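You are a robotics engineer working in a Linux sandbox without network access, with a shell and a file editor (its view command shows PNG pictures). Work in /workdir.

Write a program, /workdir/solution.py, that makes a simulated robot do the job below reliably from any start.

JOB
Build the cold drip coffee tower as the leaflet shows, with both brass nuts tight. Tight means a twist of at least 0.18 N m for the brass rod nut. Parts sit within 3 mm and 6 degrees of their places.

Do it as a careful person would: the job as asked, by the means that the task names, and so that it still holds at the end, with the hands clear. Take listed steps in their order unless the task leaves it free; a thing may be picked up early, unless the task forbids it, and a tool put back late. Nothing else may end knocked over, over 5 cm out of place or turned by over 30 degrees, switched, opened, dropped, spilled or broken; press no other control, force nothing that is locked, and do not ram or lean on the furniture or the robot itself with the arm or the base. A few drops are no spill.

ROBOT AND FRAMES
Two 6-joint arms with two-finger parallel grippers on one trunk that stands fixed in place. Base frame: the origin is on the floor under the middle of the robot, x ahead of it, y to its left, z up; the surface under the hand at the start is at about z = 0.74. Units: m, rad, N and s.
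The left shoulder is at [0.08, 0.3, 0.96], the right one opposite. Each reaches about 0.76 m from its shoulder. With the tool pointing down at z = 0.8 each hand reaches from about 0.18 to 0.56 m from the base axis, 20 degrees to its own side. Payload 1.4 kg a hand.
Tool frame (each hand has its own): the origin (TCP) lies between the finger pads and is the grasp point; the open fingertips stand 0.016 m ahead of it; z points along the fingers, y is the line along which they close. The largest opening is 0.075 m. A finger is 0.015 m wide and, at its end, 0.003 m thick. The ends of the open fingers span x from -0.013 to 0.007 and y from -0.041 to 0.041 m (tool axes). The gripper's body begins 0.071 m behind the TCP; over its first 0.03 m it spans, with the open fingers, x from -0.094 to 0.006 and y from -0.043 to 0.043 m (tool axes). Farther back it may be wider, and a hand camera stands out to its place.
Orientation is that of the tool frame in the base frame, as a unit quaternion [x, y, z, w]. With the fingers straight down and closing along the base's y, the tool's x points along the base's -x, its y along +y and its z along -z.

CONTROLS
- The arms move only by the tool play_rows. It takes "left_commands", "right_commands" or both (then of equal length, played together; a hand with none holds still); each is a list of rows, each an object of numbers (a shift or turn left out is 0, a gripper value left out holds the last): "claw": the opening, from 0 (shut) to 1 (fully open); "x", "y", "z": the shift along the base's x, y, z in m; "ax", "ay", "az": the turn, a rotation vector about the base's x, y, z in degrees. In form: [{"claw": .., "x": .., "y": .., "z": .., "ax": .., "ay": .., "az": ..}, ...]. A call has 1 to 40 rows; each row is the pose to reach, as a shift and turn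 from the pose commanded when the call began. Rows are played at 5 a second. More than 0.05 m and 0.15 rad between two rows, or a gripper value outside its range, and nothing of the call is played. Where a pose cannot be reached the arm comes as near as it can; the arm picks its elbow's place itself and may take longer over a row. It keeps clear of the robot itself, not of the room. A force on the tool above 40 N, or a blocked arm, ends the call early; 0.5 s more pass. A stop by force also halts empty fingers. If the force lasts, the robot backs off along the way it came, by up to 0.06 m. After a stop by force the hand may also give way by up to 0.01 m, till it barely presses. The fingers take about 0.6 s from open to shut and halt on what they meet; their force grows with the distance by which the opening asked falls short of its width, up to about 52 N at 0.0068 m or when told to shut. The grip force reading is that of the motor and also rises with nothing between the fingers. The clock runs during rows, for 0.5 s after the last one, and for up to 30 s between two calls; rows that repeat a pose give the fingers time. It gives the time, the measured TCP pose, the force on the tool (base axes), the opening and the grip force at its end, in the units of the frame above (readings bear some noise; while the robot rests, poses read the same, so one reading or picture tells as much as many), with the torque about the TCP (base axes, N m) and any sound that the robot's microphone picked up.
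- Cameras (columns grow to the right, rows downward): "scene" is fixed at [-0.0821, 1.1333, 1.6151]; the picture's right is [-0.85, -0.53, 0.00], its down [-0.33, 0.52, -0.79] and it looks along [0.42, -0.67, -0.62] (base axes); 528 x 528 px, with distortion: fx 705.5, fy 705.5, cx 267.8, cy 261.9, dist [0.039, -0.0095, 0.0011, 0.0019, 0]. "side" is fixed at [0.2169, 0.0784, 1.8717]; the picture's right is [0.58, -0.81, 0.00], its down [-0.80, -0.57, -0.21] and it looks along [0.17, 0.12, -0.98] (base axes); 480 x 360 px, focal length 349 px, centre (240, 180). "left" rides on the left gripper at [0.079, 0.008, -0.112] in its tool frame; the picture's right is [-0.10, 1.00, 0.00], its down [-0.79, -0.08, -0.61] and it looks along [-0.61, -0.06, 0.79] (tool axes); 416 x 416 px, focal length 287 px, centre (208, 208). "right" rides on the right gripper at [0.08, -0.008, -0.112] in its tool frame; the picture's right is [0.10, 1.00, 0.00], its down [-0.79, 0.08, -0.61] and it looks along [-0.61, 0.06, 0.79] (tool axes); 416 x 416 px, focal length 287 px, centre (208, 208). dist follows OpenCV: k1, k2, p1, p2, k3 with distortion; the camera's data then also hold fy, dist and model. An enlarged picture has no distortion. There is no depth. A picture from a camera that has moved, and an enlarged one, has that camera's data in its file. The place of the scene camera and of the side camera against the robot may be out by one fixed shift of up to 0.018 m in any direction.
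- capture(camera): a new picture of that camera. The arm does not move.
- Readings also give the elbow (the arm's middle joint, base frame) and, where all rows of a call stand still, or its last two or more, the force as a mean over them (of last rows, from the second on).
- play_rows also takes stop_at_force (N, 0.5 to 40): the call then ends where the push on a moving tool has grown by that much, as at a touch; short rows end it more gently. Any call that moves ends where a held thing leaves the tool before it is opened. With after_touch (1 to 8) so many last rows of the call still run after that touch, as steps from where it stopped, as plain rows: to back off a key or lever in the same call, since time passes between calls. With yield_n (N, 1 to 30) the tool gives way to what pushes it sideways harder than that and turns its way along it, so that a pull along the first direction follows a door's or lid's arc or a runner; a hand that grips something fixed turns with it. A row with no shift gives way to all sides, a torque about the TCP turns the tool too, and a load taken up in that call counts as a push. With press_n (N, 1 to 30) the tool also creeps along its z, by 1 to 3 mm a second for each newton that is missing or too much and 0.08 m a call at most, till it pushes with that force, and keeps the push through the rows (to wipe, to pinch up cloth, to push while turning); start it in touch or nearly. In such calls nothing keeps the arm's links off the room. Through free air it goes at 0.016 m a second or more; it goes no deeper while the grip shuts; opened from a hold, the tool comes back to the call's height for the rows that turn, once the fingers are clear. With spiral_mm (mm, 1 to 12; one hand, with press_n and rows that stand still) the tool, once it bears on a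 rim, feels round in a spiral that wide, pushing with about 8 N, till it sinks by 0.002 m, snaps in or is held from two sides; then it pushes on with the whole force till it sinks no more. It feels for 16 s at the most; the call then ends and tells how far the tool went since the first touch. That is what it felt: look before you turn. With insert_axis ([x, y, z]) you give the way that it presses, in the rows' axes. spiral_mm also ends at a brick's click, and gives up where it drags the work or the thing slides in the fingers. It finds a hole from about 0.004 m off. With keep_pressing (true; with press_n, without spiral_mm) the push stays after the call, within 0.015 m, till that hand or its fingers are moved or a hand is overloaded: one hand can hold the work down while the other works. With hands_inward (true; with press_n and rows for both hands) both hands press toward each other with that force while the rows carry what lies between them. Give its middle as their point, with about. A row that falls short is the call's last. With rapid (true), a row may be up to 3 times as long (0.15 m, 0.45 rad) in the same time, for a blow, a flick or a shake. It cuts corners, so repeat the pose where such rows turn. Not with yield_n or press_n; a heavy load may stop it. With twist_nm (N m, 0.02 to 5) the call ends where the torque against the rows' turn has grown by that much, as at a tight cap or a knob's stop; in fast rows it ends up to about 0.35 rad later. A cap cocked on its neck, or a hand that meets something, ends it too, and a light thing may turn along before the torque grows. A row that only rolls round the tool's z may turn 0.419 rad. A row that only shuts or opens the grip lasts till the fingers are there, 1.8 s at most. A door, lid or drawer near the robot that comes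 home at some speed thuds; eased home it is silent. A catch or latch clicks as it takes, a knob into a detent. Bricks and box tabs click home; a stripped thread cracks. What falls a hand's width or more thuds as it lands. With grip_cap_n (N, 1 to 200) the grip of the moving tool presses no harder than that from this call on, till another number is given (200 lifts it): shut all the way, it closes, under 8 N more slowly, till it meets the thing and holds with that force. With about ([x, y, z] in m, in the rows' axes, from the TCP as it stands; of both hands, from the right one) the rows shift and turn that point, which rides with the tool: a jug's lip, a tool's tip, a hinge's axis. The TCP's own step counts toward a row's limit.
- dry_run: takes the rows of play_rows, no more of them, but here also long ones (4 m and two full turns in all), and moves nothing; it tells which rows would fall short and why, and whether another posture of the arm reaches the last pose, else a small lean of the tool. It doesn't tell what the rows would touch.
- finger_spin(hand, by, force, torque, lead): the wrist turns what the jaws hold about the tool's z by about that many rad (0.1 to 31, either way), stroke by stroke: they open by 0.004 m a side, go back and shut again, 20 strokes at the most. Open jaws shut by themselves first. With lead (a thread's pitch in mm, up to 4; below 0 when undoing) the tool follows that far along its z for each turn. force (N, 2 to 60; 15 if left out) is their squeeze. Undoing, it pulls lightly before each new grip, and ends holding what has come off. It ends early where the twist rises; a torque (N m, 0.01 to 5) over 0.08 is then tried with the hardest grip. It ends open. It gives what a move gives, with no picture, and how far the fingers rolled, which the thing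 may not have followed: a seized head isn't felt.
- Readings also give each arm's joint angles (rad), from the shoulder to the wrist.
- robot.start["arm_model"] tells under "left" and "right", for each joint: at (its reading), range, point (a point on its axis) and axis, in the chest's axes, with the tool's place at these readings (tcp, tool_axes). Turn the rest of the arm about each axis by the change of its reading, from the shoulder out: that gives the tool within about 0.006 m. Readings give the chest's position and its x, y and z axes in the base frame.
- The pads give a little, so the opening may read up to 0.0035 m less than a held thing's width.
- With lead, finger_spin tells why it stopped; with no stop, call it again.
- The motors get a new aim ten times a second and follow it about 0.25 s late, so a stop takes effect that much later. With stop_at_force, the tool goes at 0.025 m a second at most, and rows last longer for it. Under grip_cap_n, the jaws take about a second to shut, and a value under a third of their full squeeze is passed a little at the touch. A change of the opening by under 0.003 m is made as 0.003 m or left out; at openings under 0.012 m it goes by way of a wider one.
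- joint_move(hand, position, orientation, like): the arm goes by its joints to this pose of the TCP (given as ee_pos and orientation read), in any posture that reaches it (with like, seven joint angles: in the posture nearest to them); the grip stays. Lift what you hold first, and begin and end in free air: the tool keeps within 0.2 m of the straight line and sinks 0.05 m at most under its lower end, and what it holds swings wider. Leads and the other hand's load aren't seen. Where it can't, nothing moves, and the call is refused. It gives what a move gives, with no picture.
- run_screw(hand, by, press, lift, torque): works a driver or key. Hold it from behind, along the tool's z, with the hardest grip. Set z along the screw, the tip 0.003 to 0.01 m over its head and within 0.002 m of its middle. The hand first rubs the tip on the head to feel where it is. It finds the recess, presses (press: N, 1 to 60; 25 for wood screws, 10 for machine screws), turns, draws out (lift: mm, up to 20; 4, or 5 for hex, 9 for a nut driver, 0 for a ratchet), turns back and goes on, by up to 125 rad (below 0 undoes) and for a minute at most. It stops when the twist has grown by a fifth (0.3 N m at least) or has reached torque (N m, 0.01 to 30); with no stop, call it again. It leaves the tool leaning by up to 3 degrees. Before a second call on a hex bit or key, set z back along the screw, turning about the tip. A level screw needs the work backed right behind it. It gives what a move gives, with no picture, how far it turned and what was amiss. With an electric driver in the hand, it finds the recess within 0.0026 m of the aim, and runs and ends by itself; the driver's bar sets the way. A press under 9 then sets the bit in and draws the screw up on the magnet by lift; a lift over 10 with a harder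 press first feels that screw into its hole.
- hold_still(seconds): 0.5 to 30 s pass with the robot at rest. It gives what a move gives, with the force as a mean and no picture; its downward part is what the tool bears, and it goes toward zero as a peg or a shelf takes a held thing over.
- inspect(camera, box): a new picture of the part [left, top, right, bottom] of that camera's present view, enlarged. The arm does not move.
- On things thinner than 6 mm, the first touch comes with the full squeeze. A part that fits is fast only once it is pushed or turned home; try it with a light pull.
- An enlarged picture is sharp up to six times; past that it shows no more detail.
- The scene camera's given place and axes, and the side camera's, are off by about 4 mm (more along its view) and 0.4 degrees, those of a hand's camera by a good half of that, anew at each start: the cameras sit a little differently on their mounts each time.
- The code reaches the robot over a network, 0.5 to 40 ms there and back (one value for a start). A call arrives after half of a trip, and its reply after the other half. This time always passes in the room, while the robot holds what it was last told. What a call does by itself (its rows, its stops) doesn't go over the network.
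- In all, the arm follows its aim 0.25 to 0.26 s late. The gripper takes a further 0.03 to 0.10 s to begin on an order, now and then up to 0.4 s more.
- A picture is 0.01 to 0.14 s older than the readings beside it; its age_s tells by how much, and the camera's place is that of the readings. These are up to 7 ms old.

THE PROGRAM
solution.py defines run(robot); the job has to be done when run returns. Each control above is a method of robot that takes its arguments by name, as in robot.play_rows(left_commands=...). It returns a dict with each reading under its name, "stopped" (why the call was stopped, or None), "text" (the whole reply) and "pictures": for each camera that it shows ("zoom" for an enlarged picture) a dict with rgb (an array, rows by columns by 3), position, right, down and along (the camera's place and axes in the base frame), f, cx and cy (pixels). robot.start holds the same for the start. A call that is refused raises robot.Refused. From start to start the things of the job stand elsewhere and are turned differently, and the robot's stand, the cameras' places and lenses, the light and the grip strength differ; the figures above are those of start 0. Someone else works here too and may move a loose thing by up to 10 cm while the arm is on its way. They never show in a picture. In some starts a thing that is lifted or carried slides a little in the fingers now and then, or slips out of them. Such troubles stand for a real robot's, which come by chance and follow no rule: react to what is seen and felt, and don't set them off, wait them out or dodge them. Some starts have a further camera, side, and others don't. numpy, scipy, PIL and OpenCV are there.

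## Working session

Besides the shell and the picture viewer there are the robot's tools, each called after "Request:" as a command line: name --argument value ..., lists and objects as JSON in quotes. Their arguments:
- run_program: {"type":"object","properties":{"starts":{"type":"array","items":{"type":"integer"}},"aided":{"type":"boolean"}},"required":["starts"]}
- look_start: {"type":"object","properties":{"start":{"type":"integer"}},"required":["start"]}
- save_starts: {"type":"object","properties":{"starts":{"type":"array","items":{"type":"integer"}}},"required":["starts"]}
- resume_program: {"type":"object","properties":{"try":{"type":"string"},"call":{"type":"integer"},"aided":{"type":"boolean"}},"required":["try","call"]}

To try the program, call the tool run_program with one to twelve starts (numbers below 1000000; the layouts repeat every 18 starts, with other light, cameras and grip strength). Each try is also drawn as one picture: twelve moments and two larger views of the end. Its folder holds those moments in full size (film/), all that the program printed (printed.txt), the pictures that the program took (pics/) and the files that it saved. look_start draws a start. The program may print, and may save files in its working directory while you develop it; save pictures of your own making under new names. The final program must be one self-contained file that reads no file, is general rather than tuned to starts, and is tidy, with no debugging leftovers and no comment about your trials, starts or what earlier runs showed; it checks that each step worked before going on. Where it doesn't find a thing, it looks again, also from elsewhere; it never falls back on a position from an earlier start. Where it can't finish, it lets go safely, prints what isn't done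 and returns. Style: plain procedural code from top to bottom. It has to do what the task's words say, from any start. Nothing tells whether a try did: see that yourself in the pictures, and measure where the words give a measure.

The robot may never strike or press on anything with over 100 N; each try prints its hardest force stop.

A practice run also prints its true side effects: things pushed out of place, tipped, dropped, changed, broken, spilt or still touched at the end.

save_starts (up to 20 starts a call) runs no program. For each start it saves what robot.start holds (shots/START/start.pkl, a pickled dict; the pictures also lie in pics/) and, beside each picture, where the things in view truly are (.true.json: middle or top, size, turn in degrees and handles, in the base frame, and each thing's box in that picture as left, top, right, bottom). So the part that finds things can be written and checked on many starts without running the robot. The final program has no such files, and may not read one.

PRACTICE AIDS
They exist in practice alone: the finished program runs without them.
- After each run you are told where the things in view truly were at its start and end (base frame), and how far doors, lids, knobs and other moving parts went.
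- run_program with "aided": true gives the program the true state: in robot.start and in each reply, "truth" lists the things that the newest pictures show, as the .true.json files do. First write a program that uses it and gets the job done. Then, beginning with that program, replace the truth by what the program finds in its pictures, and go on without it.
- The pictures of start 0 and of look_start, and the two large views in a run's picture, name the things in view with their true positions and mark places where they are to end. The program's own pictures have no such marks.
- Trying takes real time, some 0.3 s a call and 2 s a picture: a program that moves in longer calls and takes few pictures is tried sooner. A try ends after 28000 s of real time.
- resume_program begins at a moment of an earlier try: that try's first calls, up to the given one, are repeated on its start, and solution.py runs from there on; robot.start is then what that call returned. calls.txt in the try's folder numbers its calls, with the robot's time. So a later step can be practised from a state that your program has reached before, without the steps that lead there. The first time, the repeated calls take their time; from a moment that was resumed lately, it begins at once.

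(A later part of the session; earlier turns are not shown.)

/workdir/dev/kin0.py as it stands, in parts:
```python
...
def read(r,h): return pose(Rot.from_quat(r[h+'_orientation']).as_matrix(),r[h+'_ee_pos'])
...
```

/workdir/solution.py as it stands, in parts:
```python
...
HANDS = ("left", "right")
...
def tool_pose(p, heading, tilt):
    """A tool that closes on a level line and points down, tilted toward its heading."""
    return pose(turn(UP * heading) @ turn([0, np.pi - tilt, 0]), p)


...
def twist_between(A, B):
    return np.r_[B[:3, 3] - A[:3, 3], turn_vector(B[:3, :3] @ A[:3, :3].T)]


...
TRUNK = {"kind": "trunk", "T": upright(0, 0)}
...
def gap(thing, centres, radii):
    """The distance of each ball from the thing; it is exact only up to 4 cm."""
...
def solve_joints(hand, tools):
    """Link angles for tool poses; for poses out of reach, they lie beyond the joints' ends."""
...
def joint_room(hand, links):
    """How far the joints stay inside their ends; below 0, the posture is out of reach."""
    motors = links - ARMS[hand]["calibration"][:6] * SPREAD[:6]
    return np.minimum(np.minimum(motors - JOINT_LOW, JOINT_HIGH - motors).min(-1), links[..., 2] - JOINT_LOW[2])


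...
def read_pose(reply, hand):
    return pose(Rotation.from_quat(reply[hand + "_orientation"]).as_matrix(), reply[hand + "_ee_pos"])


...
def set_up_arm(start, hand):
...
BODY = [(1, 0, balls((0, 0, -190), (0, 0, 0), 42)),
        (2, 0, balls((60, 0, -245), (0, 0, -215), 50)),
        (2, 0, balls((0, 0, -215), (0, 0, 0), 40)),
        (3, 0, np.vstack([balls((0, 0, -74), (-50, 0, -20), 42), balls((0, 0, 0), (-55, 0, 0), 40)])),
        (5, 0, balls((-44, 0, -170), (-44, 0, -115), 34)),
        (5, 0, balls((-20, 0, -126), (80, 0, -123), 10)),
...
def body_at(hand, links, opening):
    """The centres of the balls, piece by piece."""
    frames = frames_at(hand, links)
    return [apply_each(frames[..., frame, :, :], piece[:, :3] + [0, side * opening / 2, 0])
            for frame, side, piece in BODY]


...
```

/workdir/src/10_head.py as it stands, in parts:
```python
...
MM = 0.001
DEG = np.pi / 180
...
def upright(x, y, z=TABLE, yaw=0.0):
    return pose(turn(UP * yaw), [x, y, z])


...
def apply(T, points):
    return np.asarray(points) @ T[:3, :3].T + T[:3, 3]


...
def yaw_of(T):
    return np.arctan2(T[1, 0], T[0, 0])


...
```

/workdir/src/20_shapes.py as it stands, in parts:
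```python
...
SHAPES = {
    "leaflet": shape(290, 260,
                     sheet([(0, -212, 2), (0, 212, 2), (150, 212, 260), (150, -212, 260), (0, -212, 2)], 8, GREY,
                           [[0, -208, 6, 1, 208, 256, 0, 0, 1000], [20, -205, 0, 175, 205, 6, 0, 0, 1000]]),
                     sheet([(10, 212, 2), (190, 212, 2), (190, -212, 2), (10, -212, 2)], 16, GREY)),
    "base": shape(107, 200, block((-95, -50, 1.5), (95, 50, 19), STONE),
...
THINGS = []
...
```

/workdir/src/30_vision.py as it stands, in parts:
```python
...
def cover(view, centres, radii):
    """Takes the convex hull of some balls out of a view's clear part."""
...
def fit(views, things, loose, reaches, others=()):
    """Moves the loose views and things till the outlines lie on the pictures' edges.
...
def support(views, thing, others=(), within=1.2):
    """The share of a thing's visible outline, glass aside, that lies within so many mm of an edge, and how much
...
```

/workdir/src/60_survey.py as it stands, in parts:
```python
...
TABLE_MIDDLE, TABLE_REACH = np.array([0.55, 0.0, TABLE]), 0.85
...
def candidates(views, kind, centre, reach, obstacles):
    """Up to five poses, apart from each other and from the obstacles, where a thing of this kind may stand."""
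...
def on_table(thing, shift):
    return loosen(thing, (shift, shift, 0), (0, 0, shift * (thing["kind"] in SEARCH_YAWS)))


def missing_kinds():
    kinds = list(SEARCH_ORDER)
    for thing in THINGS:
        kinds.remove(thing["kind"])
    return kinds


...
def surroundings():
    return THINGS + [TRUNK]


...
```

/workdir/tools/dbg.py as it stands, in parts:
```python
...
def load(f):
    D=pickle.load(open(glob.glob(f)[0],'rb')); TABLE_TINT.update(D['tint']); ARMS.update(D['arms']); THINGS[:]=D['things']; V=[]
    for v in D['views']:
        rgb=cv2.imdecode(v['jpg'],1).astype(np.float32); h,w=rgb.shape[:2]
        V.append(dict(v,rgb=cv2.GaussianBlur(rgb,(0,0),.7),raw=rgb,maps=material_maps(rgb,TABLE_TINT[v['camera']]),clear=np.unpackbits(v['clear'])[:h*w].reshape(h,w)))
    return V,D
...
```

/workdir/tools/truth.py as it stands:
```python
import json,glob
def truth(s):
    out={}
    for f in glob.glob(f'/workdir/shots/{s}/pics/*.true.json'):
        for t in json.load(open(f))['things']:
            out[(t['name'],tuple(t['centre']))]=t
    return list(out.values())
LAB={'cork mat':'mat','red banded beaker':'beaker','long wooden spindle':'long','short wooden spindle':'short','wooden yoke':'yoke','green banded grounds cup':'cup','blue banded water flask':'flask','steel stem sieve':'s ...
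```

```bash
cd /workdir && cat src/60_survey* src/65_watch*
```

```text
# ---------------------------------------------------------------- finding the things

FIXED_CAMERAS = {}
HAND_LENSES = {}
SEARCH_ORDER = ("leaflet", "base", "yoke", "yoke", "long", "long", "short", "short", "lid", "mat", "spreader",
                "valve", "flask", "beaker", "cup", "nut", "nut", "sieve")
SEARCH_YAWS = {"leaflet": range(-48, 49, 4), "base": range(0, 180, 8), "yoke": range(0, 180, 10)}
TABLE_MIDDLE, TABLE_REACH = np.array([0.55, 0.0, TABLE]), 0.85
# Postures of the left arm, high over everything, from which its camera sweeps its half of the table.
OVERLOOKS = np.array([(1.0, -0.3, 1.8, 1.4, 0.4, 1.5), (0.4, 0.5, 0.9, 1.4, 0.3, 1.1), (-0.7, 0.0, 1.6, 1.2, -0.3, 1.5),
                      (-0.3, -0.2, 1.8, 1.35, 0.0, 0.0), (-0.8, -0.3, 1.8, 1.4, -0.1, -1.2),
                      (-0.3, 0.3, 1.2, 1.3, -0.3, -1.5), (0.8, 0.1, 1.6, 1.2, 0.5, -1.4), (0.7, -0.2, 1.8, 1.35, 0.0, 0.0)])


def lens_now(camera):
    if camera in FIXED_CAMERAS:
        return FIXED_CAMERAS[camera]
    return dict(HAND_LENSES[camera], T=tool_now(camera) @ ARMS[camera]["camera"])


def hide_arms(view):
    """Takes the arms out of a view's clear part. Round the fingers, what is plainly too bright or colourful stays."""
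    fingers = dict(view, clear=np.ones_like(view["clear"]))
    for hand in HANDS:
        for centres, (_, side, piece) in zip(body_at(hand, links_now(hand), ARMS[hand]["opening"]), BODY):
            cover(fingers if side else view, centres, piece[:, 3] * 1.15 + (1 if hand == view["camera"] else 2) * MM)
    if "maps" in view:
        colourful = sum(view["maps"][m] // 4 for m in (WOOD, CORK, BRASS, BLUE)) > 38
        plain = view["rgb"].max(2) > np.where(colourful, 45, 130)
        view["clear"] &= fingers["clear"] | cv2.erode(plain.astype(np.uint8), np.ones((5, 5)))
    return view


def park(robot, hand, points=TABLE_MIDDLE + grid(0.5, 0.05) * [0.5, 1, 0]):
    """Folds an arm away at its side, where it hides the fewest of the points from the fixed cameras."""
    postures = np.array([(yaw * SIDE[hand], -0.45, 1.95, 1.4, 0, 0) for yaw in (1.3, 0.7, 1.9)])
    hidden = sum(in_the_way(hand, postures[:, None], lens["T"][:3, 3], points).mean(1) for lens in FIXED_CAMERAS.values())
    goal = postures[np.argmin(hidden + np.array([0, 0.02, 0.05]))]
    return np.abs(links_now(hand) - goal).max() < 0.2 or travel(robot, hand, goal)


def take_view(robot, camera, centre=None, radius=0.0):
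    """A new view of a camera, or an enlarged one of a ball round centre."""
    lens = lens_now(camera)
    share = 1.0
    if centre is not None:
        share = 2 * radius * lens["f"] / np.linalg.norm(centre - lens["T"][:3, 3]) / lens["size"].min()
    if share > 0.8 and camera in HANDS:
        picture = robot.capture(camera=camera)["pictures"][camera]
    else:
        half = lens["size"] * np.clip(share, 1 / 6, 0.8) / 2
        middle = np.clip(project(lens, centre), half, lens["size"] - half)
        box = np.r_[middle - half, middle + half].round().astype(int).tolist()
        picture = robot.inspect(camera=camera, box=box)["pictures"]["zoom"]
    view = dict(make_view(picture, camera), T=lens["T"].copy())
    if camera in HANDS:
        view["gears"] = ARMS[camera]["gears"]
    return hide_arms(view)


def take_mosaic(robot, camera):
    """A fixed camera's whole view, three times as sharp."""
    w, h = (FIXED_CAMERAS[camera]["size"] // 3).tolist()
    tiles = [robot.inspect(camera=camera, box=[w * i, h * j, w * (i + 1), h * (j + 1)])["pictures"]["zoom"]
             for j in range(3) for i in range(3)]
    view = make_view(join_tiles(tiles, robot.start["pictures"][camera], 3), camera)
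    return hide_arms(dict(view, T=FIXED_CAMERAS[camera]["T"].copy()))


def likely_places(view, kind, centre, reach):
    """Patch by patch of the table, where a view looks most like a thing of this kind, and how much."""
    form = SHAPES[kind]
    step = max(2.5 * MM, form["radius"] / 22)
    shifts, patch = grid(17 * step, step), grid(15 * step + min(form["radius"], 0.03), step)
    shifts = shifts[np.abs(shifts).max(1) < 12.5 * step]
    found = []
    for spot in centre + grid(reach + 8 * step, 24 * step):
        pixels = project(view, spot + form["pieces"][0].mean(0) + patch)[None]
        clear = sample(view["clear"], pixels)
        own, table = ((sample(view["maps"][m], pixels) * clear > 100).sum() for m in (form["material"][0], TABLETOP))
        if own > 5 and table > 0.15 * len(patch):
            for yaw in SEARCH_YAWS.get(kind, [0]):
                thing = {"kind": kind, "T": upright(*spot, yaw * DEG)}
                scores = contrast(view, outline(view, thing), shifts, step)
                found.append((scores.max(), shifted(thing["T"], shifts[scores.argmax()])))
    return found


def least_support(thing):
    return 0.42 if is_vessel(thing) else 0.57


def candidates(views, kind, centre, reach, obstacles):
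    """Up to five poses, apart from each other and from the obstacles, where a thing of this kind may stand."""
    places, poses = [place for view in views for place in likely_places(view, kind, centre, reach)], []
    for score, T in sorted(places, key=lambda place: -place[0])[:60]:
        if score > 0.1 and len(poses) < 5 and all(np.linalg.norm((T - other)[:3, 3]) > 0.02 for other in poses) \
                and room_around(apply(T, SHAPES[kind]["points"]), 0.0, obstacles) > -4 * MM:
            poses.append(T)
    return poses


def hunt(views, kind, centre=TABLE_MIDDLE, reach=TABLE_REACH):
    """Seeks a thing that stands on the table, in what the known things leave of the views."""
    views = [dict(view, clear=view["clear"].copy()) for view in views]
    for view in views:
        for thing in surroundings():
            for piece in SHAPES[thing["kind"]]["pieces"]:
                cover(view, apply(thing["T"], piece[::3]), 0.8 * MM)
    best, best_share = None, 0.0
    for T in candidates(views, kind, centre, reach, THINGS):
        thing = {"kind": kind, "T": T, "seat": np.eye(4)} if kind == "base" else {"kind": kind, "T": T}
        size = max(1.0, SHAPES[kind]["radius"] / 0.07)
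        fit(views, [thing], [on_table(thing, 10 * size)], np.array([4, 3, 2, 1.5]) * size)
        share, visible = support(views, thing, within=1.2 * size)
        if share * min(1, visible / 0.7) > max(best_share, least_support(thing)):
            best, best_share = thing, share * min(1, visible / 0.7)
    return best


def on_table(thing, shift):
    return loosen(thing, (shift, shift, 0), (0, 0, shift * (thing["kind"] in SEARCH_YAWS)))


def missing_kinds():
    kinds = list(SEARCH_ORDER)
    for thing in THINGS:
        kinds.remove(thing["kind"])
    return kinds


def hunt_missing(views):
    for kind in missing_kinds():
        thing = hunt(views, kind)
        if thing:
            THINGS.append(thing)


def landmarks():
    return [thing for thing in THINGS if thing["kind"] != "leaflet"]


def loose_parts():
    return [thing for thing in landmarks() if "seat" not in thing]


def the(kind):
    return next(thing for thing in THINGS if thing["kind"] == kind)


def surroundings():
    return THINGS + [TRUNK]


def register(view):
    """Turns and shifts one view onto the known things. Tells whether it then suits them."""
    before = view["T"]
    aim_view(view, landmarks(), *((10, (-6, -3, 0, 3, 6)) if view["camera"] in HANDS else (4, (0,))))
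    fit([view], landmarks(), [loosen(view, 15, 2)], (10, 8, 6, 4, 3), surroundings())
    supports = [(thing, *support([view], thing, surroundings(), 2.5)) for thing in landmarks()]
    suits = [share > least_support(thing) + 0.1 for thing, share, visible in supports if visible > 0.5]
    if sum(suits) < max(3, 0.7 * len(suits)):
        view["T"] = before
        return False
    return True


def adjust_all(views, reaches):
    """Fits the things' places, the fixed cameras and both arms' calibrations to all views at once."""
    loose = [on_table(thing, 40) for thing in landmarks()]
    for view in views:
        if view["camera"] in HANDS:
            hand = view["camera"]
            camera, basis = camera_basis(hand, view["gears"])
            loose.append(dict(loosen(view, 0.6, 0.12, (hand, ARMS[hand]["calibration"], basis)), home=camera))
        else:
            loose.append(loosen(view, 20, 1))
    changes = fit(views, landmarks(), loose, reaches, surroundings())
    for hand, change in changes.items():
        calibrate(hand, ARMS[hand]["calibration"] + change)


def vantage(hand, target, azimuth, elevation):
    """A free posture in which the hand's camera looks at the target, as nearly as may be from these angles."""
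    angles = RANDOM.uniform([-2.4, 0.25], [2.4, 1.3], (1200, 2))
    sight = np.array([-np.sin(20 * DEG), 0, np.cos(20 * DEG)])
    tools = np.array([tool_pose(target, a, 70 * DEG - e)
                      @ pose(np.eye(3), -ARMS[hand]["camera"][:3, 3] - sight * RANDOM.uniform(0.24, 0.42))
                      for a, e in angles])
    links, eyes = solve_joints(hand, tools), (tools @ ARMS[hand]["camera"])[:, :3, 3]
    good = (joint_room(hand, links) > 0.1) & ~in_the_way(OTHER[hand], links_now(OTHER[hand]), eyes, target)
    for thing in without(surroundings(), *landmarks()):
        good &= ~crossed(thing, target, eyes, np.full(len(tools), -1))
    good[good] = (travel_clearance(hand, links[good]) > 0.035) & (arms_apart(hand, links[good], links_now(OTHER[hand])) > 0.1)
    if not good.any():
        return None
    hiding = sum(in_the_way(hand, links[good], lens["T"][:3, 3], target) for lens in FIXED_CAMERAS.values())
    return links[good][(np.linalg.norm(wrap(angles[good] - [azimuth, elevation]), axis=1) + 0.4 * hiding).argmin()]


def look_at(robot, hand, target, azimuth, elevation):
    goal = vantage(hand, target, azimuth, elevation)
    return goal is not None and travel(robot, hand, goal, None if ARMS[hand]["held"] else FULL_OPENING)


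def bearing(hand, point):
    return np.arctan2(*(point - ARMS[hand]["mount"][:3, 3])[1::-1])


def sweep(robot, hand):
    """Views of the hand's half of the table; they also show where its fingertips are."""
    shots = []
    for posture in OVERLOOKS * [SIDE[hand], 1, 1, 1, SIDE[hand], SIDE[hand]]:
        if travel(robot, hand, posture, FULL_OPENING):
            shots.append((robot.capture(camera=hand)["pictures"][hand], ARMS[hand]["gears"]))
    park(robot, hand)
    TABLE_TINT[hand] = table_tint(np.hstack([picture["rgb"] for picture, _ in shots]))
    arm, tips = ARMS[hand], {"kind": "fingertips", "T": np.eye(4)}
    views = [dict(make_view(picture, hand), gears=gears, T=arm["given_camera"]) for picture, gears in shots]
    fit(views, [tips], [loosen(tips, 3)], (6, 6, 4, 3, 2, 1.5))
    arm["given_camera"] = inverse(tips["T"]) @ arm["given_camera"]
    calibrate(hand, arm["calibration"])
    return [dict(hide_arms(dict(view, T=lens_now(hand)["T"])), T=camera_basis(hand, view["gears"])[0]) for view in views]


def take_stock(views):
    """Seeks the missing things, and anew those that the views don't bear out well."""
    for thing in landmarks():
        share, visible = support(views, thing, surroundings())
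        if share < least_support(thing) + 0.12 or visible < 0.5:
            THINGS[:] = without(THINGS, thing)
    for leaflet in without(THINGS, *landmarks()):
        fit(views, [leaflet], [on_table(leaflet, 40)], (25, 12, 6), surroundings())
        if support(views, leaflet, surroundings(), 5)[0] < least_support(leaflet):
            THINGS[:] = landmarks()
    hunt_missing(views)


def piece_together(views):
    """Starts from the first view that shows enough things, and adds the views that suit what is known.
    Returns those views."""
    for first in views:
        THINGS.clear()
        hunt_missing([first])
        if len(landmarks()) > 5:
            break
    placed = [first]
    for _ in range(3):
        placed += [view for view in without(views, *placed) if register(view)]
        adjust_all(placed, (4, 3, 2))
        for view in without(views, *placed):
            if view["camera"] in HANDS:
                view["T"] = camera_basis(view["camera"], view["gears"])[0]
                if sum(other["camera"] == view["camera"] for other in placed) > 2:
                    placed.append(view)
        adjust_all(placed, (4, 2))
        take_stock(placed)
        if len(placed) == len(views):
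            break
    return placed


def survey(robot):
    """Finds all things and calibrates the arms and cameras on them. Tells whether nothing is missing."""
    for camera, picture in robot.start["pictures"].items():
        if camera in HANDS:
            HAND_LENSES[camera] = lens_of(picture)
            set_up_arm(robot.start, camera)
        else:
            FIXED_CAMERAS[camera], TABLE_TINT[camera] = lens_of(picture), table_tint(picture["rgb"])
    for hand in HANDS:
        park(robot, hand)
    views = [take_mosaic(robot, camera) for camera in sorted(FIXED_CAMERAS)] + sweep(robot, "left") + sweep(robot, "right")
    views = piece_together(views)
    for attempt in range(3):
        for hand in HANDS:
            outermost = max(landmarks(), key=lambda thing: thing["T"][:2, 3] @ [1, SIDE[hand]])
            targets = [middle_of(thing) for thing in [outermost] + [t for t in THINGS if t["kind"] == "base"] * 2]
            if attempt:
                targets = [np.array([x, y * SIDE[hand], TABLE]) for x in (0.35, 0.65) for y in (0.1, 0.35, 0.6)]
            for target, aside in zip(targets, (0.0, -0.8, 0.8) * 2):
                if look_at(robot, hand, target, bearing(hand, target) + aside * (-1) ** attempt, 0.4 + 0.3 * attempt):
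                    views.append(take_view(robot, hand))
                    fit(views[-1:], landmarks(), [loosen(views[-1], 3, 0.5)], (8, 5, 3), surroundings())
            park(robot, hand)
        adjust_all(views, (2, 1.5, 1.5))
        take_stock(views)
        if not missing_kinds():
            break
    known = {view["camera"]: dict(FIXED_CAMERAS[view["camera"]], T=view["T"]) for view in views if "gears" not in view}
    FIXED_CAMERAS.clear()
    FIXED_CAMERAS.update(known)
    return not missing_kinds()


# ---------------------------------------------------------------- keeping track of the parts

def can_see(camera, thing):
    lens = lens_now(camera)
    view = hide_arms(dict(lens, camera=camera, clear=np.ones(lens["size"][::-1], np.uint8)))
    points = outline(view, thing, surroundings())[0]
    return len(points) > 0 and sample(view["clear"], project(view, points)[None]).sum() > 15


def watch(robot, thing, centre, radius):
    """Views of a ball round centre, from every camera that has some of the thing in sight."""
    return [take_view(robot, camera, centre, radius) for camera in (*HANDS, *FIXED_CAMERAS) if can_see(camera, thing)]


def tower():
    return [thing for thing in THINGS if "seat" in thing]


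def loosen_tower(shift):
    """Lets the base slide on the table by about so many mm, with what sits on it."""
    base, loose = the("base")["T"], []
    for thing in tower():
        thing["T"] = base @ thing["seat"]
        basis = np.eye(6)[:, [0, 1, 5]]
        basis[:3, 2] = np.cross(UP, thing["T"][:3, 3] - base[:3, 3])
        slack = np.array([0.5, 0.5, 0]) * (thing["kind"] != "base")
        shared = "tower", np.zeros(3), basis * [MM, MM, 0.6 * DEG] * shift
        loose.append(loosen(thing, slack, slack * is_vessel(thing), shared))
    return loose


def refit(views, thing, freedom, slide=0.2):
    """Fits a thing anew, and the tower, which may have slid by some mm, while the other things
    steady the views. Tells from how many sides the thing is then plainly seen: 0, 1 or 2."""
    loose = [loosen(view, *((1.5, 0.2) if view["camera"] in HANDS else (0.3, 0))) for view in views]
    fit(views, landmarks(), loose + loosen_tower(slide) + [freedom], (6, 4, 2.5, 1.5, 1.5), surroundings())
    sights = []
    for view in views:
        share, visible = support([view], thing, surroundings())
        if share > least_support(thing) + 0.05 and visible * min(1, pixels_per_mm(view, thing)) > 0.13:
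            sights.append(unit(middle_of(thing) - view["T"][:3, 3]))
    if any(np.linalg.norm(np.cross(a, b)) > 0.4 for a in sights for b in sights):
        return 2
    return int(support(views, thing, surroundings())[0] > least_support(thing))


def in_the_air(thing, shift=3):
    return loosen(thing, shift, (shift, shift, shift * (thing["kind"] in SEARCH_YAWS)))


def best_fit(views, thing, starts, freedom, others):
    """Fits a thing from each of some poses, and leaves it where the views bear it out best."""
    ends = []
    for start in starts:
        thing["T"] = start
        fit(views, [thing], [freedom(thing, 8)], (8, 5, 3, 2), others)
        ends.append((support(views, thing, others, 2)[0], thing["T"]))
    thing["T"] = max(ends, key=lambda end: end[0])[1]


def tower_in_place(views, least):
    shares, visible = np.transpose([support(views, thing, surroundings()) for thing in tower()
                                    if thing["kind"] in ("base", "long", "short", "yoke")])
    return (shares - least) @ visible > -0.03


def find_tower(robot):
    """Follows the tower to where it has slid."""
    base = the("base")
    before = base["T"]
    views = watch(robot, base, middle_of(base), 0.22)
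    starts = candidates(views, "base", before[:3, 3], 0.1, [])
    starts += [before @ upright(0, 0, 0, yaw * DEG) for yaw in (0, -6, 6)]
    best_fit(views, base, starts, on_table, without(surroundings(), *tower()))
    base["T"] = upright(*base["T"][:3, 3], yaw_of(before) + wrap(yaw_of(base["T"]) - yaw_of(before), np.pi))
    fit(views, tower(), loosen_tower(3), (6, 4, 2), surroundings())


def examine(robot, part, centre, slide):
    """Measures the pose of a part that is off the table against the things round centre, also if it lies
    well off where it was thought to be. Returns the views, and from how many sides it was seen."""
    views, expected = watch(robot, part, centre, 0.11), part["T"]
    sides = refit(views, part, in_the_air(part), slide)
    if not tower_in_place(views, 0.65):
        part["T"] = expected
        find_tower(robot)
        views = [dict(view, T=lens_now(view["camera"])["T"]) for view in views]
        sides = refit(views, part, in_the_air(part), 1.5)
        if not tower_in_place(views, 0.5):
            return views, 0
    if sides < 2 or support(views, part, surroundings())[0] < least_support(part) + 0.15:
        twists = np.vstack([np.eye(6), -np.eye(6)]) * np.repeat([9 * MM, 14 * DEG], 3)
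        pivot = upright(0, 0, SHAPES[part["kind"]]["height"] * 0.75)
        starts = [part["T"]] + [twisted(expected @ pivot, twist) @ inverse(pivot) for twist in twists]
        trial = dict(part)
        best_fit(views, trial, starts, in_the_air, without(surroundings(), part))
        shares = [support(views, thing, without(surroundings(), part))[0] for thing in (part, trial)]
        if shares[1] > max(shares[0] + 0.12, least_support(part) + 0.1):
            part["T"] = trial["T"]
            sides = refit(views, part, in_the_air(part))
    return views, sides


def arm_error(views, hand, point):
    """By how much the hand truly stands off its reckoned place, near a point."""
    for view in views:
        if view["camera"] == hand:
            return apply(view["T"] @ inverse(lens_now(hand)["T"]), point) - point
    return np.zeros(3)


def find_again(views, part, reach):
    """Seeks a part on the table round its last place."""
    THINGS[:] = without(THINGS, part)
    found = hunt(views, part["kind"], np.r_[part["T"][:2, 3], TABLE], reach)
    part.update(found or {})
    THINGS.append(part)
    return found is not None


def notice_moves(views, centre):
    """Follows loose parts near centre that someone has moved. Tells whether there were any."""
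    moved = False
    for part in [t for t in loose_parts() if np.linalg.norm(t["T"][:3, 3] - centre) < 0.25]:
        before, (share, visible) = part["T"], support(views, part, surroundings(), 3)
        if visible > 0.5 and share < least_support(part) and find_again(views, part, 0.12) \
                and np.linalg.norm(twist_between(before, part["T"]) * [1, 1, 0, 0, 0, 0.06]) > 0.015:
            moved = True
        else:
            part["T"] = before
    return moved


def search_for(robot, part):
    """Looks for a lost part with all cameras, and then from other places."""
    centre = np.r_[part["T"][:2, 3], TABLE]
    views = [take_view(robot, camera, centre, 0.2) for camera in (*HANDS, *FIXED_CAMERAS)]
    if find_again(views, part, 0.15):
        return True
    for hand in HANDS:
        park(robot, hand)
    views = [take_mosaic(robot, camera) for camera in FIXED_CAMERAS]
    for hand in sorted(HANDS, key=lambda h: -SIDE[h] * centre[1]):
        if find_again(views, part, 2 * TABLE_REACH):
            return True
        for aside in (-0.9, 0.0, 0.9):
            if look_at(robot, hand, centre, bearing(hand, centre) + aside, 1.0):
                views.append(take_view(robot, hand))
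        park(robot, hand)
    return find_again(views, part, 2 * TABLE_REACH)
```

```bash
cd /workdir && cat dev/hooks.py tools/build.sh tools/ed.py tools/lg.sh tools/brief.py tools/surveytest.py; ls tools dev
```

```text
# ================================================================ DEV HOOKS
import pickle, time, os, traceback, copy
np.set_printoptions(precision=1, suppress=True, linewidth=200)
DEV = dict(calls=0, t=0.0, n=0, truth=[], log=[], moves=[], step=-1, t0=time.time(), last=None)
def log(*a):
    DEV['log'].append('%4d %5.0f ' % (DEV['calls'], DEV['t']) + ' '.join(str(x) for x in a))
class Spy:
    def __init__(s, r): s.r = r; s.start = r.start; s.Refused = r.Refused
    def __getattr__(s, name):
        def call(**kw):
            if DEV['calls'] > DEV.get('limit', 1e9): log('ABORT'); raise SystemExit
            rep = getattr(s.r, name)(**kw); DEV['calls'] += 1; DEV['t'] = rep.get('t', DEV['t']); DEV['truth'] = rep.get('truth') or DEV['truth']
            if 'left_ee_pos' in rep: DEV['last'] = rep
            if rep.get('stopped'): log('STOPPED', rep['stopped'])
            for k in rep:
                if 'sound' in k or 'hear' in k: log('SOUND', rep[k])
            for line in rep.get('text', '').splitlines():
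                if any(w in line.lower() for w in ('sound', 'hear', 'thud', 'crack', 'short', 'click')) and 'spindle' not in line: log('TEXT', line[:200])
            return rep
        return call
def hook(name):
    def deco(f):
        g = globals()[name]
        globals()[name] = lambda *a, **k: f(g, *a, **k)
    return deco
def overlay(views, tag, size=520):
    ims = []
    for view in views:
        k = size / view['rgb'].shape[0]
        I = cv2.resize(np.clip(view['rgb'], 0, 255).astype(np.uint8), None, fx=k, fy=k)
        for t in THINGS:
            if in_sight(view, t):
                for p in project(view, outline(view, t, surroundings())[0]):
                    if abs(p).max() < 5000: cv2.circle(I, tuple((((p + .5) * k - .5) * 16).round().astype(int)), 8, (255, 0, 255), -1, cv2.LINE_AA, 4)
        c = cv2.resize(view['clear'], I.shape[1::-1], interpolation=0); I[cv2.morphologyEx(c, cv2.MORPH_GRADIENT, np.ones((2, 2))) > 0] = (255, 255, 0)
        ims.append(I)
    if ims: cv2.imwrite('o%04d_%s.jpg' % (DEV['calls'], tag), np.hstack(ims)[:, :, ::-1])
def rel(T):
    L = inverse(the('base')['T']) @ T
    return '%s lean %s yaw %.1f' % (L[:3, 3] / MM, L[:2, 2] / DEG, yaw_of(L) / DEG)
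def slim(v): return {k: x for k, x in v.items() if k not in ('rgb', 'maps')} | dict(T=v['T'].copy(), clear=np.packbits(v['clear']))
@hook('make_view')
def _(g, picture, camera):
    return dict(g(picture, camera), jpg=cv2.imencode('.jpg', np.clip(picture['rgb'], 0, 255).astype(np.uint8), [1, 95, cv2.IMWRITE_JPEG_SAMPLING_FACTOR, cv2.IMWRITE_JPEG_SAMPLING_FACTOR_444])[1])
def dump(tag, views, thing=None):
    pickle.dump(dict(views=[slim(v) for v in views], things=THINGS, thing=thing, tint=TABLE_TINT, arms=ARMS, truth=DEV['truth']), open('v%04d_%s.pkl' % (DEV['calls'], tag), 'wb'))
@hook('watch')
def _(g, robot, thing, *a, **k):
    views = g(robot, thing, *a, **k); dump(thing['kind'], views, thing); return views
@hook('refit')
def _(g, views, thing, *a, **k):
    T0 = thing['T'].copy(); V0 = [v['T'].copy() for v in views]; r = g(views, thing, *a, **k); p = middle_of(thing)
    log(' refit', thing['kind'], r, rel(thing['T']), 'moved', twist_between(T0, thing['T']) / [MM, MM, MM, DEG, DEG, DEG],
        *['%s %.2f/%.1f %s' % (v['camera'][:2], *support([v], thing, surroundings(), 1.2), (apply(v['T'] @ inverse(T), p) - p) / MM) for v, T in zip(views, V0)])
    overlay(views, thing['kind']); return r
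@hook('poise')
def _(g, robot, hand, mark, goal, *a, **k):
    n = DEV['calls']; r = g(robot, hand, mark, goal, *a, **k)
    log(' poise', r, DEV['calls'] - n, -course(hand, mark, goal)[1] / [MM, MM, MM, DEG, DEG, DEG], 'h %.1f' % (((tool_now(hand) @ mark)[2, 3] - goal[2, 3]) / MM), 'el %.2f' % links_now(hand)[2]); return r
@hook('stroke')
def _(g, robot, hand, centre, tool, angle, longest, twists):
    n = len(twists); r = g(robot, hand, centre, tool, angle, longest, twists)
    log(' stroke', round(r[0] / DEG), r[1], [round(100 * x) for x in twists[n:]], DEV['last'][hand + '_torque'][2], ARMS[hand]['opening']); return r
@hook('dip')
def _(g, robot, hand, point, z, *a):
    n = DEV['calls']; q = links_now(hand); r = g(robot, hand, point, z, *a)
    log(' dip', r, DEV['calls'] - n, '%.1f' % ((apply(tool_now(hand), point)[2] - z) / MM), 'dq', ((links_now(hand) - q) * 1e3).round().astype(int), 'lag', ((ARMS[hand]['aim'] - ARMS[hand]['gears']) * 1e3).round().astype(int)); return r
@hook('follow')
def _(g, robot, hand, path, opening=None, free=True):
    q0 = links_now(hand); d0 = ARMS[hand]['drag'].copy(); l0 = ARMS[hand]['aim'] - ARMS[hand]['gears']; r = g(robot, hand, path, opening, free)
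    DEV['moves'].append(dict(call=DEV['calls'], hand=hand, q0=q0, path=np.array(path), q1=links_now(hand), drag=d0, lag0=l0, lag=ARMS[hand]['aim'] - ARMS[hand]['gears'], free=free)); return r
@hook('lower')
def _(g, robot, hand, goal, *a):
    n = DEV['calls']; part = ARMS[hand]['held']; r = g(robot, hand, goal, *a)
    log(' lower', r, DEV['calls'] - n, twist_between(goal, part['T']) / [MM, MM, MM, DEG, DEG, DEG], 'F', DEV['last'][hand + '_force']); return r
@hook('seated')
def _(g, robot, hand, part, *a):
    r = g(robot, hand, part, *a); c = middle_of(part)
    for t in sorted(DEV['truth'], key=lambda t: np.linalg.norm(t['centre'] - c))[:1]: log(' TRUTH', t['name'], t['centre'], t['foot_top_z'], t['tilt'], t['yaw'])
    return r
@hook('set_opening')
def _(g, robot, hand, *a):
    r = g(robot, hand, *a); log(' opening', a, ARMS[hand]['opening'], DEV['last'][hand + '_grasp_force']); return r
@hook('plan_move')
def _(g, part, place):
    t = time.time(); r = g(part, place)
    log('plan', part['kind'], part['T'][:3, 3] / MM, r and (r[0], 'tilt %.0f' % (180 - lean_of(part['T'] @ r[1]) / DEG), 'seat' in r[2]), '%.1fs' % (time.time() - t)); return r
@hook('plan_strokes')
def _(g, nut):
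    r = g(nut); log('strokes', r and (r[0], 'tilt %.0f' % (180 - lean_of(r[1]) / DEG), round(r[2] / DEG))); return r
for _name in ('tighten', 'start_thread', 'set_down', 'bring_observer', 'pick', 'put', 'seated', 'search_for', 'find_again', 'travel', 'line_up', 'look_at', 'plan_placing', 'find_tower', 'draw_nearer', 'notice_moves'):
    @hook(_name)
    def _(g, *a, _name=_name, **k):
        r = g(*a, **k)
        if _name == 'line_up':
            if r is None: log(_name, False)
        elif _name == 'plan_placing':
            if r[0] is None or r[1]: log(_name, r[0] is not None, r[1])
        elif _name == 'notice_moves':
            if r: log('MOVED')
        elif not r or _name not in ('travel', 'line_up', 'look_at'): log(_name, bool(r))
        return r
@hook('take_stock')
def _(g, views):
    log('stock before', missing_kinds(), *['%s %.2f' % (t['kind'][:4], support(views, t, surroundings(), 1.2)[0]) for t in THINGS], 'real %.0f' % (time.time() - DEV['t0']))
    g(views); log('stock after', missing_kinds()); DEV['views'] = views
def checkpoint():
    pickle.dump((ARMS, THINGS, TABLE_TINT, FIXED_CAMERAS, HAND_LENSES, DEV['step'], DEV['calls']), open('state%02d.pkl' % (DEV['step'] + 1), 'wb'))
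    open('log.txt', 'w').write('\n'.join(DEV['log']) + '\n')
@hook('survey')
def _(g, robot):
    if RESUME:
        a, t, c, f, h, DEV['skip'], DEV['calls'] = pickle.loads(RESUME)
        ARMS.update(a); THINGS[:] = t; TABLE_TINT.update(c); FIXED_CAMERAS.update(f); HAND_LENSES.update(h); return True
    r = g(robot); dump('survey', DEV.pop('views'))
    for hand in HANDS: log('cal', hand, ARMS[hand]['calibration'] * SPREAD * 1e3)
    log('base', *[(t['T'][:2, 3] / MM, round(yaw_of(t['T']) / DEG, 1)) for t in THINGS if t['kind'] in ('base', 'leaflet')], list(FIXED_CAMERAS))
    checkpoint(); return r
@hook('clear_the_site')
def _(g, robot):
    if DEV.get('skip', -1) < 0: g(robot)
@hook('do_step')
def _(g, robot, *a):
    DEV['step'] += 1
    if DEV['step'] <= DEV.get('skip', -1): return True
    if DEV['step'] >= STOP: raise SystemExit
    DEV['limit'] = DEV['calls'] + 330 * (time.time() - DEV['t0'] < 4200)
    log('==== STEP', DEV['step'], a, 'real %.0f' % (time.time() - DEV['t0'])); r = g(robot, *a); checkpoint(); return r
@hook('run')
def _(g, robot):
    try: g(Spy(robot))
    except SystemExit: pass
    except Exception: log(traceback.format_exc()); print(traceback.format_exc()[-150:])
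    import resource; log('end real %.0f cpu %.0f mem %.0f' % (time.time() - DEV['t0'], time.process_time(), resource.getrusage(0).ru_maxrss / 1e3)); print('step', DEV['step'], DEV['log'][-1])
    open('log.txt', 'w').write('\n'.join(DEV['log']) + '\n'); pickle.dump(DEV['moves'], open('moves.pkl', 'wb'))
#!/bin/bash
# build.sh final | build.sh dev [stop step] [state.pkl] [extra hook file]
cd /workdir; cat src/*.py > solution.py
if [ "$1" != final ]; then
  cat dev/hooks.py >> solution.py
  echo "STOP = ${2:-99}" >> solution.py
  python3 -c "import sys,base64;f='$3';print('import base64\nRESUME =', 'base64.b64decode(%r)'%base64.b64encode(open(f,'rb').read()) if f not in ('','-') else None)" >> solution.py
  [ -n "$4" ] && cat $4 >> solution.py
fi
python3 -c "import solution" && wc -l solution.py
def sub(f,a,b,new):
    f=[g for g in __import__("glob").glob("/workdir/src/%s*"%f)][0] if f[0].isdigit() else f
    s=open(f).read(); i=s.index(a); j=s.index(b,i+1) if b else len(s); open(f,"w").write(s[:i]+new+s[j:])
def rep(f,a,b):
    f=[g for g in __import__("glob").glob("/workdir/src/%s*"%f)][0] if f[0].isdigit() else f
    s=open(f).read(); assert a in s,a; open(f,"w").write(s.replace(a,b))
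#!/bin/bash
# lg.sh run from to [pattern] [width]
awk -v a=$2 -v b=$3 '$1>=a && $1<=b' /workdir/runs/$1/log.txt | grep -E "${4:-.}" | sed -E 's/^ *([0-9]+) +[0-9]+ +/\1 /; s/ +/ /g; s/\[ /[/g; s/ \]/]/g; s/ yaw [-0-9.]+//; s/([0-9])\.([] ])/\1\2/g; s/([^0-9])0\./\1./g; s/True/T/; s/False/F/' | cut -c1-${5:-110}
import sys,re
for r in sys.argv[1:]:
    out=[];last=None
    for l in open('/workdir/runs/%s/log.txt'%r.replace('_','_start')):
        w=l.split()
        if len(w)<3: continue
        s=' '.join(w[2:]); x=None
        if 'STEP' in s: x='| %s %s'%(w[0],re.search(r"'(\w+)'",s).group(1))
        elif s.startswith('plan '): m=re.search(r"\('(\w)\w+', 'tilt (-?\d+)', (\w)",s); x=m and m.group(1)+m.group(2)+('' if m.group(3)=='T' else '>tbl') or 'NOPLAN'
        elif s.startswith(('STOPPED','SOUND')): x='!%s@%s'%('left' if 'left the tool' in s else s[6:30],w[0])
        elif s.startswith('bring_obs'): x='o'
        elif len(w)>3 and w[3]=='False' and w[2] not in('dip',): x=w[2][:7]+'@'+w[0]
        elif s.startswith(('search_for','end','Trace','draw_','MOVED','ABORT')): x=s[:16]
        if x and x.split('@')[0]==last and '|' not in x: out[-1]+='+'
        elif x: out.append(x); last=x.split('@')[0]
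    print(r,' '.join(out)); print()
exec(open('/workdir/tools/dbg.py').read())
LAY=pickle.load(open('/workdir/dev/layouts.pkl','rb'))
def check(s):
    tr=LAY[s%18]; A=[];B=[]
    for t in landmarks():
        A.append(t['T'][:2,3]); B.append(min([u['T'][:2,3] for u in tr if u['kind']==t['kind']],key=lambda c:np.linalg.norm(c-t['T'][:2,3])))
    A,B=np.array(A),np.array(B); ok=np.linalg.norm(A-B,axis=1)<.03; X=np.c_[B,np.ones(len(B))]; e=np.linalg.norm(A-X@np.linalg.lstsq(X[ok],A[ok],rcond=None)[0],axis=1)*1e3
    return 'miss %s bad %s yaw %s'%(missing_kinds(),[(t['kind'],round(float(x),1)) for t,x in zip(landmarks(),e) if x>1.3],[round(float(yaw_of(t['T'])/DEG),1) for t in tower()])
if __name__=='__main__':
  for r in sys.argv[1:]:
    V,D=load('runs/%s/v*_survey.pkl'%r); s=int(r.split('start')[1]); t0=time.time(); print(r,'was',check(s))
    for h in HANDS: calibrate(h,np.zeros(21))
    for v in V: v['T']=camera_basis(v['camera'],v['gears'])[0] if 'gears' in v else twisted(v['T'],np.r_[unit(RANDOM.normal(size=3))*.018,RANDOM.normal(0,.005,3)])
    n=sum('gears' not in v for v in V)+16
    P=piece_together(V[:n]); print('  ',len(P),'of',n,check(s),'%.0fs'%(time.time()-t0),*['%s %.2f'%(t['kind'][:4],x) for t in THINGS for x in [support(P,t,surroundings())[0]] if x<least_support(t)+.15])
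dev:
hooks.py
kin0.py
layouts.pkl
x_capture.py
x_elbow.py
x_nut.py

tools:
brief.py
build.sh
cal006.py
dbg.py
ed.py
lg.sh
mont.py
ov.py
plantest.py
rect.py
shapefit.py
surveytest.py
track.py
truth.py
```

```bash
cd /workdir && cat tools/dbg.py; cat > /tmp/f.py <<'E'
exec(open('/workdir/tools/dbg.py').read())
V,D=load('runs/018_start15/v*_survey.pkl')
print(missing_kinds(), [v['camera'] for v in V if 'gears' not in v])
views = [dict(view, clear=view["clear"].copy()) for view in V]
for view in views:
    for thing in surroundings():
        for piece in SHAPES[thing["kind"]]["pieces"]:
            cover(view, apply(thing["T"], piece[::3]), 0.8 * MM)
size=SHAPES['leaflet']['radius']/.07
for T in candidates(views,'leaflet',TABLE_MIDDLE,TABLE_REACH,THINGS)[:3]:
  for s in (0,-.06,.06,-.12,.12,.18):
    th={'kind':'leaflet','T':T@upright(0,s,0)}; t0=time.time()
    fit(views,[th],[on_table(th,10*size)],np.array([4,3,2,1.5])*size)
    print(T[:2,3].round(2).tolist(),round(yaw_of(T)/DEG),s,'->',th['T'][:2,3].round(3).tolist(),round(yaw_of(th['T'])/DEG),'%.2f %.1f'%support(views,th,within=1.2*size),'%.1f'%(time.time()-t0))
E
python3 /tmp/f.py; grep -m3 -i "body" runs/018_start9/log.txt | cut -c1-300
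cat > /tmp/g.py <<'E'
import pickle,numpy as np,glob
np.set_printoptions(precision=0,suppress=True,linewidth=200)
for s in (1,11,14,17):
    M=pickle.load(open('/workdir/runs/018_start%d/moves.pkl'%s,'rb'))
    for h in ('left','right'):
        out=[]
        for j in range(4):
            for sg in (1,-1):
                v=[(m['path'][-1][j]-m['q1'][j]+m['drag'][int(sg<0)][j])*1e3 for m in M if m['hand']==h and m['free'] and len(m['path'])>1 and sg*(m['path'][-1][j]-np.vstack([m['q0'],m['path']])[max(0,len(m['path'])-4)][j])>0.02]
                out.append('%3.0f±%.0f'%(np.mean(v),np.std(v)) if v else '-')
        print(s,h[0],*out)
E
python3 /tmp/g.py
```

```text
import sys,glob,pickle,time,json
sys.path.insert(0,'/workdir/tools')
for _f in sorted(glob.glob('/workdir/src/*.py')): exec(compile(open(_f).read(),_f,'exec'))
from truth import LAB
np.set_printoptions(precision=2,suppress=True,linewidth=220)
def draw(view,things,k=2,crop=None):
    I=cv2.resize(np.clip(view['rgb'],0,255).astype(np.uint8),None,fx=k,fy=k,interpolation=cv2.INTER_CUBIC)
    for t in things:
        e=outline(view,t,things)
        for p in project(view,e[0]):
            if abs(p).max()<5000: cv2.circle(I,tuple((((p+.5)*k-.5)*16).round().astype(int)),10,(255,0,255),-1,cv2.LINE_AA,4)
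    c=cv2.resize(view['clear'],None,fx=k,fy=k,interpolation=0); I[cv2.morphologyEx(c,cv2.MORPH_GRADIENT,np.ones((2,2)))>0]=(255,255,0)
    return I
COL=np.array([(140,60,0),(255,170,80),(255,255,0),(0,0,255),(255,0,0),(0,255,0),(160,160,160),(0,0,0),(0,255,255)],np.float32)
def labels(view):
    S=np.stack([view['maps'][m]*w for m,w in zip(range(9),[.95,.9,1,1,.93,1,.9,0,.6])]); return (COL[S.argmax(0)]*S.max(0)[...,None]).astype(np.uint8)
def save(ims,cols,f='/tmp/m.png',size=None):
    if size: ims=[cv2.resize(i,(size,size*i.shape[0]//i.shape[1]),interpolation=cv2.INTER_AREA) for i in ims]
    h=max(i.shape[0] for i in ims); w=max(i.shape[1] for i in ims)
    M=np.zeros((h*((len(ims)+cols-1)//cols),w*cols,3),np.uint8)
    for k,i in enumerate(ims): M[k//cols*h:k//cols*h+i.shape[0],k%cols*w:k%cols*w+i.shape[1]]=i
    cv2.imwrite(f,M[:,:,::-1])
def from_truth(T): return [dict(kind=LAB[t['name']],T=upright(*t['centre'][:2],TABLE,t['yaw']*DEG)) for t in T]
def plot(series,w=300,h=240,title='',line=False):
    I=np.full((h,w,3),255,np.uint8); X=np.concatenate([np.asarray(s[0],float) for s in series]);Y=np.concatenate([np.asarray(s[1],float) for s in series])
    x0,x1,y0,y1=X.min(),X.max()+1e-9,Y.min(),Y.max()+1e-9
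    f=lambda x,y:(int(8+(x-x0)/(x1-x0)*(w-16)),int(h-8-(y-y0)/(y1-y0)*(h-30)))
    cv2.line(I,f(x0,0),f(x1,0),(200,200,200));cv2.line(I,f(0,y0),f(0,y1),(200,200,200)); cv2.rectangle(I,(0,0),(w-1,h-1),(0,0,0))
    for s,c in zip(series,[(255,0,0),(0,150,0),(0,0,255),(0,0,0),(200,0,200),(0,170,170)]*9):
        P=[f(x,y) for x,y in zip(*s)]
        for p in P: cv2.circle(I,p,2,c,-1)
        if line: cv2.polylines(I,[np.array(P,np.int32)],False,c)
    cv2.putText(I,'%s x%.3g..%.3g y%.3g..%.3g'%(title,x0,x1,y0,y1),(3,12),0,.38,(0,0,0)); return I
def load(f):
    D=pickle.load(open(glob.glob(f)[0],'rb')); TABLE_TINT.update(D['tint']); ARMS.update(D['arms']); THINGS[:]=D['things']; V=[]
    for v in D['views']:
        rgb=cv2.imdecode(v['jpg'],1).astype(np.float32); h,w=rgb.shape[:2]
        V.append(dict(v,rgb=cv2.GaussianBlur(rgb,(0,0),.7),raw=rgb,maps=material_maps(rgb,TABLE_TINT[v['camera']]),clear=np.unpackbits(v['clear'])[:h*w].reshape(h,w)))
    return V,D
def crop(view,things,p,r,size=400,dots=True):
    c=project(view,np.array(p,float)); k=size/(2*r*view['f']/np.linalg.norm(p-view['T'][:3,3]))
    M=np.array([[k,0,size/2-k*c[0]],[0,k,size/2-k*c[1]]]); I=cv2.warpAffine(np.clip(view.get('raw',view['rgb']),0,255).astype(np.uint8),M,(size,size),flags=cv2.INTER_CUBIC)
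    for t in things if dots else []:
        for q in project(view,outline(view,t,things)[0])*k+M[:,2]:
            if abs(q).max()<5000: cv2.circle(I,tuple((q*16).round().astype(int)),12,(255,0,255),-1,cv2.LINE_AA,4)
    return I
def residuals(R,V,things,kinds):
    for v in V:
        for t in things:
            k=pixels_per_mm(v,t)
            if t['kind'] not in kinds or k<.8 or not in_sight(v,t): continue
            e=outline(v,t,things); m=find_edges(v,e,int(3*k+1))
            if not m or not len(m['points']): continue
            idx=[np.abs(e[0]-p).sum(1).argmin() for p in m['points']]
            P=apply(inverse(t['T']),m['points'])*1e3; N=e[1][idx]@t['T'][:3,:3]
            for p,n,o,mat in zip(P,N,m['offset']/k,m['material']):
                if t['kind'] in('base','yoke') and mat!=STONE and abs(p[0])>50: p[0]-=70*np.sign(p[0])
                r=np.hypot(*p[:2]); nr=(n[:2]@p[:2])/r
                if t['kind']=='base' and mat==STONE: r=95 if abs(p[0])>94.2 else 50; nr=np.hypot(*n[:2])
                if t['kind']=='yoke' and abs(abs(p[1])-15)<.001: r=15.1; nr=abs(n[1])
                side=abs(n[2])<.06
                R.setdefault((t['kind'],int(mat),-1 if side else round(p[2],1),round(float(r),1)),[]).append((nr,n[2],o,k))
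def report(R):
    last=None
    for key in sorted(R):
        A=np.array(R[key])
        if len(A)<25: continue
        w=A[:,3].copy()
        for _ in range(8):
            x=np.linalg.solve((A[:,:2].T*w)@A[:,:2]+.5*np.eye(2),(A[:,:2].T*w)@A[:,2]); e=A[:,2]-A[:,:2]@x; w=A[:,3]/(1+(e/.5)**2)
        if key[0]!=last: print('\n'+key[0],end=': '); last=key[0]
        print(f"m{key[1]} r{key[3]}{x[0]:+.1f}"+(f" z{key[2]}{x[1]:+.1f}" if key[2]>=0 else '')+f" ({np.median(abs(e)):.1f})",end='; ')
    print()
def marks(v,t,r=.03,size=400):
    p=middle_of(t); w=dict(v,raw=v['raw']*(.7+.3*v['clear'][...,None])+(1-v['clear'][...,None])*[0,0,50]); I=crop(w,[],p,r,size)
    c=project(v,p); k=size/(2*r*v['f']/np.linalg.norm(p-v['T'][:3,3])); e=outline(v,t,surroundings()); tol=max(1.2,1.2*pixels_per_mm(v,t)); m=find_edges(v,e,int(2*tol))
    f=lambda q:tuple((((q-c)*k+size/2)*16).round().astype(int))
    for q in project(v,e[0]): cv2.circle(I,f(q),14,(255,0,255),-1,cv2.LINE_AA,4)
    if m:
        for q,o in zip(m['pixels'],m['offset']): cv2.circle(I,f(q),16,(0,255,0) if abs(o)<tol else (255,0,0),-1,cv2.LINE_AA,4)
    cv2.putText(I,'%s %.2f/%.1f'%(v['camera'],*support([v],t,surroundings())),(4,14),0,.5,(255,255,0)); return I
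['leaflet'] ['scene', 'side']
[0.71, -0.66] 48 0 -> [0.701, -0.661] 47 0.09 8.3 0.1
[0.71, -0.66] 48 -0.06 -> [0.739, -0.696] 47 0.10 7.7 0.1
[0.71, -0.66] 48 0.06 -> [0.662, -0.626] 48 0.11 9.0 0.1
[0.71, -0.66] 48 -0.12 -> [0.782, -0.737] 46 0.09 8.0 0.1
[0.71, -0.66] 48 0.12 -> [0.618, -0.582] 47 0.10 9.0 0.1
[0.71, -0.66] 48 0.18 -> [0.573, -0.539] 47 0.08 9.7 0.1
[0.8, -0.17] 0 0 -> [0.802, -0.169] -2 0.51 12.1 0.2
[0.8, -0.17] 0 -0.06 -> [0.8, -0.232] -2 0.41 12.1 0.2
[0.8, -0.17] 0 0.06 -> [0.804, -0.109] -2 0.58 11.6 0.2
[0.8, -0.17] 0 -0.12 -> [0.799, -0.28] -2 0.37 11.6 0.2
[0.8, -0.17] 0 0.12 -> [0.806, -0.046] -3 0.86 12.1 0.3
[0.8, -0.17] 0 0.18 -> [0.81, 0.015] -2 0.57 12.4 0.4
[0.7, -0.22] 44 0 -> [0.701, -0.226] 46 0.19 9.1 0.3
[0.7, -0.22] 44 -0.06 -> [0.741, -0.265] 46 0.20 9.7 0.3
[0.7, -0.22] 44 0.06 -> [0.654, -0.181] 45 0.20 9.3 0.2
[0.7, -0.22] 44 -0.12 -> [0.78, -0.306] 46 0.19 9.7 0.2
[0.7, -0.22] 44 0.12 -> [0.615, -0.141] 46 0.24 9.7 0.2
[0.7, -0.22] 44 0.18 -> [0.572, -0.097] 44 0.23 10.0 0.2
  88   212 TEXT left hand out of reach, approached as far as the arm can: row 1 (row 1: the arm would meet the robot's body; short by 0.01 m and 0.052 rad)
  97   222 TEXT left hand out of reach, approached as far as the arm can: row 1 (row 1: the arm would meet the robot's body; short by 0.012 m and 0.052 rad)
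 104   230 TEXT left hand out of reach, approached as far as the arm can: row 2 (row 2: the arm would meet the robot's body; short by 0.004 m and 0.0 rad)
1 l  10±4 -10±2  25±2 -19±7  18±2 -25±3  23±5 -25±5
1 r   9±2  -9±4  25±7 -24±8  17±4 -22±5  25±4 -27±5
11 l   9±4  -9±3  24±7 -22±10  17±3 -25±7  21±4 -23±6
11 r   9±5 -12±3  24±6 -25±10  16±5 -24±6  26±4 -29±6
14 l   8±4  -8±3  22±9 -18±8  16±3 -27±6  22±4 -24±4
14 r  10±3 -13±6  25±6 -24±9  17±5 -26±5  26±5 -30±7
17 l   9±6 -10±4  23±7 -16±6  15±4 -26±8  24±4 -26±6
17 r  12±5 -12±6  24±7 -23±9  14±5 -26±7  24±6 -22±6
```

```bash
cd /workdir && cat src/*.py > solution.py && cat >> solution.py <<'E'
import re
def run(robot):
    for h in HANDS: set_up_arm(robot.start,h)
    T0=read_pose(robot.start,'left'); first=True
    for y,z,head,tilt in [(.32,.75,0,0),(.32,.75,0,20),(.32,.75,40,13),(.32,.75,90,0),(.32,.75,-90,0),(.1,.75,0,0),(.1,.75,-45,20),(.1,.80,-45,10),(.5,.75,30,10),(0,.75,-60,20),(.32,.82,0,10),(.1,.75,-140,0),(.42,.75,0,10)]:
        Ts=[tool_pose([x,y,z+.015],head*DEG,tilt*DEG) for x in np.arange(.38,.145,-.006)]
        rows=[dict(zip(("x","y","z","ax","ay","az"),(twist_between(T0,T)/[1,1,1,DEG,DEG,DEG]).tolist())) for T in Ts]
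        r=robot.dry_run(left_commands=rows); t=r['text']
        if first: print(t[:400]); first=False
        m=re.search(r"[Rr]ows? (\d+)[^;]*body",t)
        if m:
            k=int(m.group(1))-1; q=solve_joints('left',Ts[k]); g=[gap(TRUNK,c,p[:,3]).min() for c,(_,_,p) in zip(body_at('left',q,.075),BODY)]
            print(y,z,head,tilt,'x %.3f'%Ts[k][0,3],'gap %.0f piece %d'%(min(g)*1e3,np.argmin(g)),'room %.2f'%joint_room('left',q))
        else: print(y,z,head,tilt,t[:150])
E
```

```text
(no output)
```

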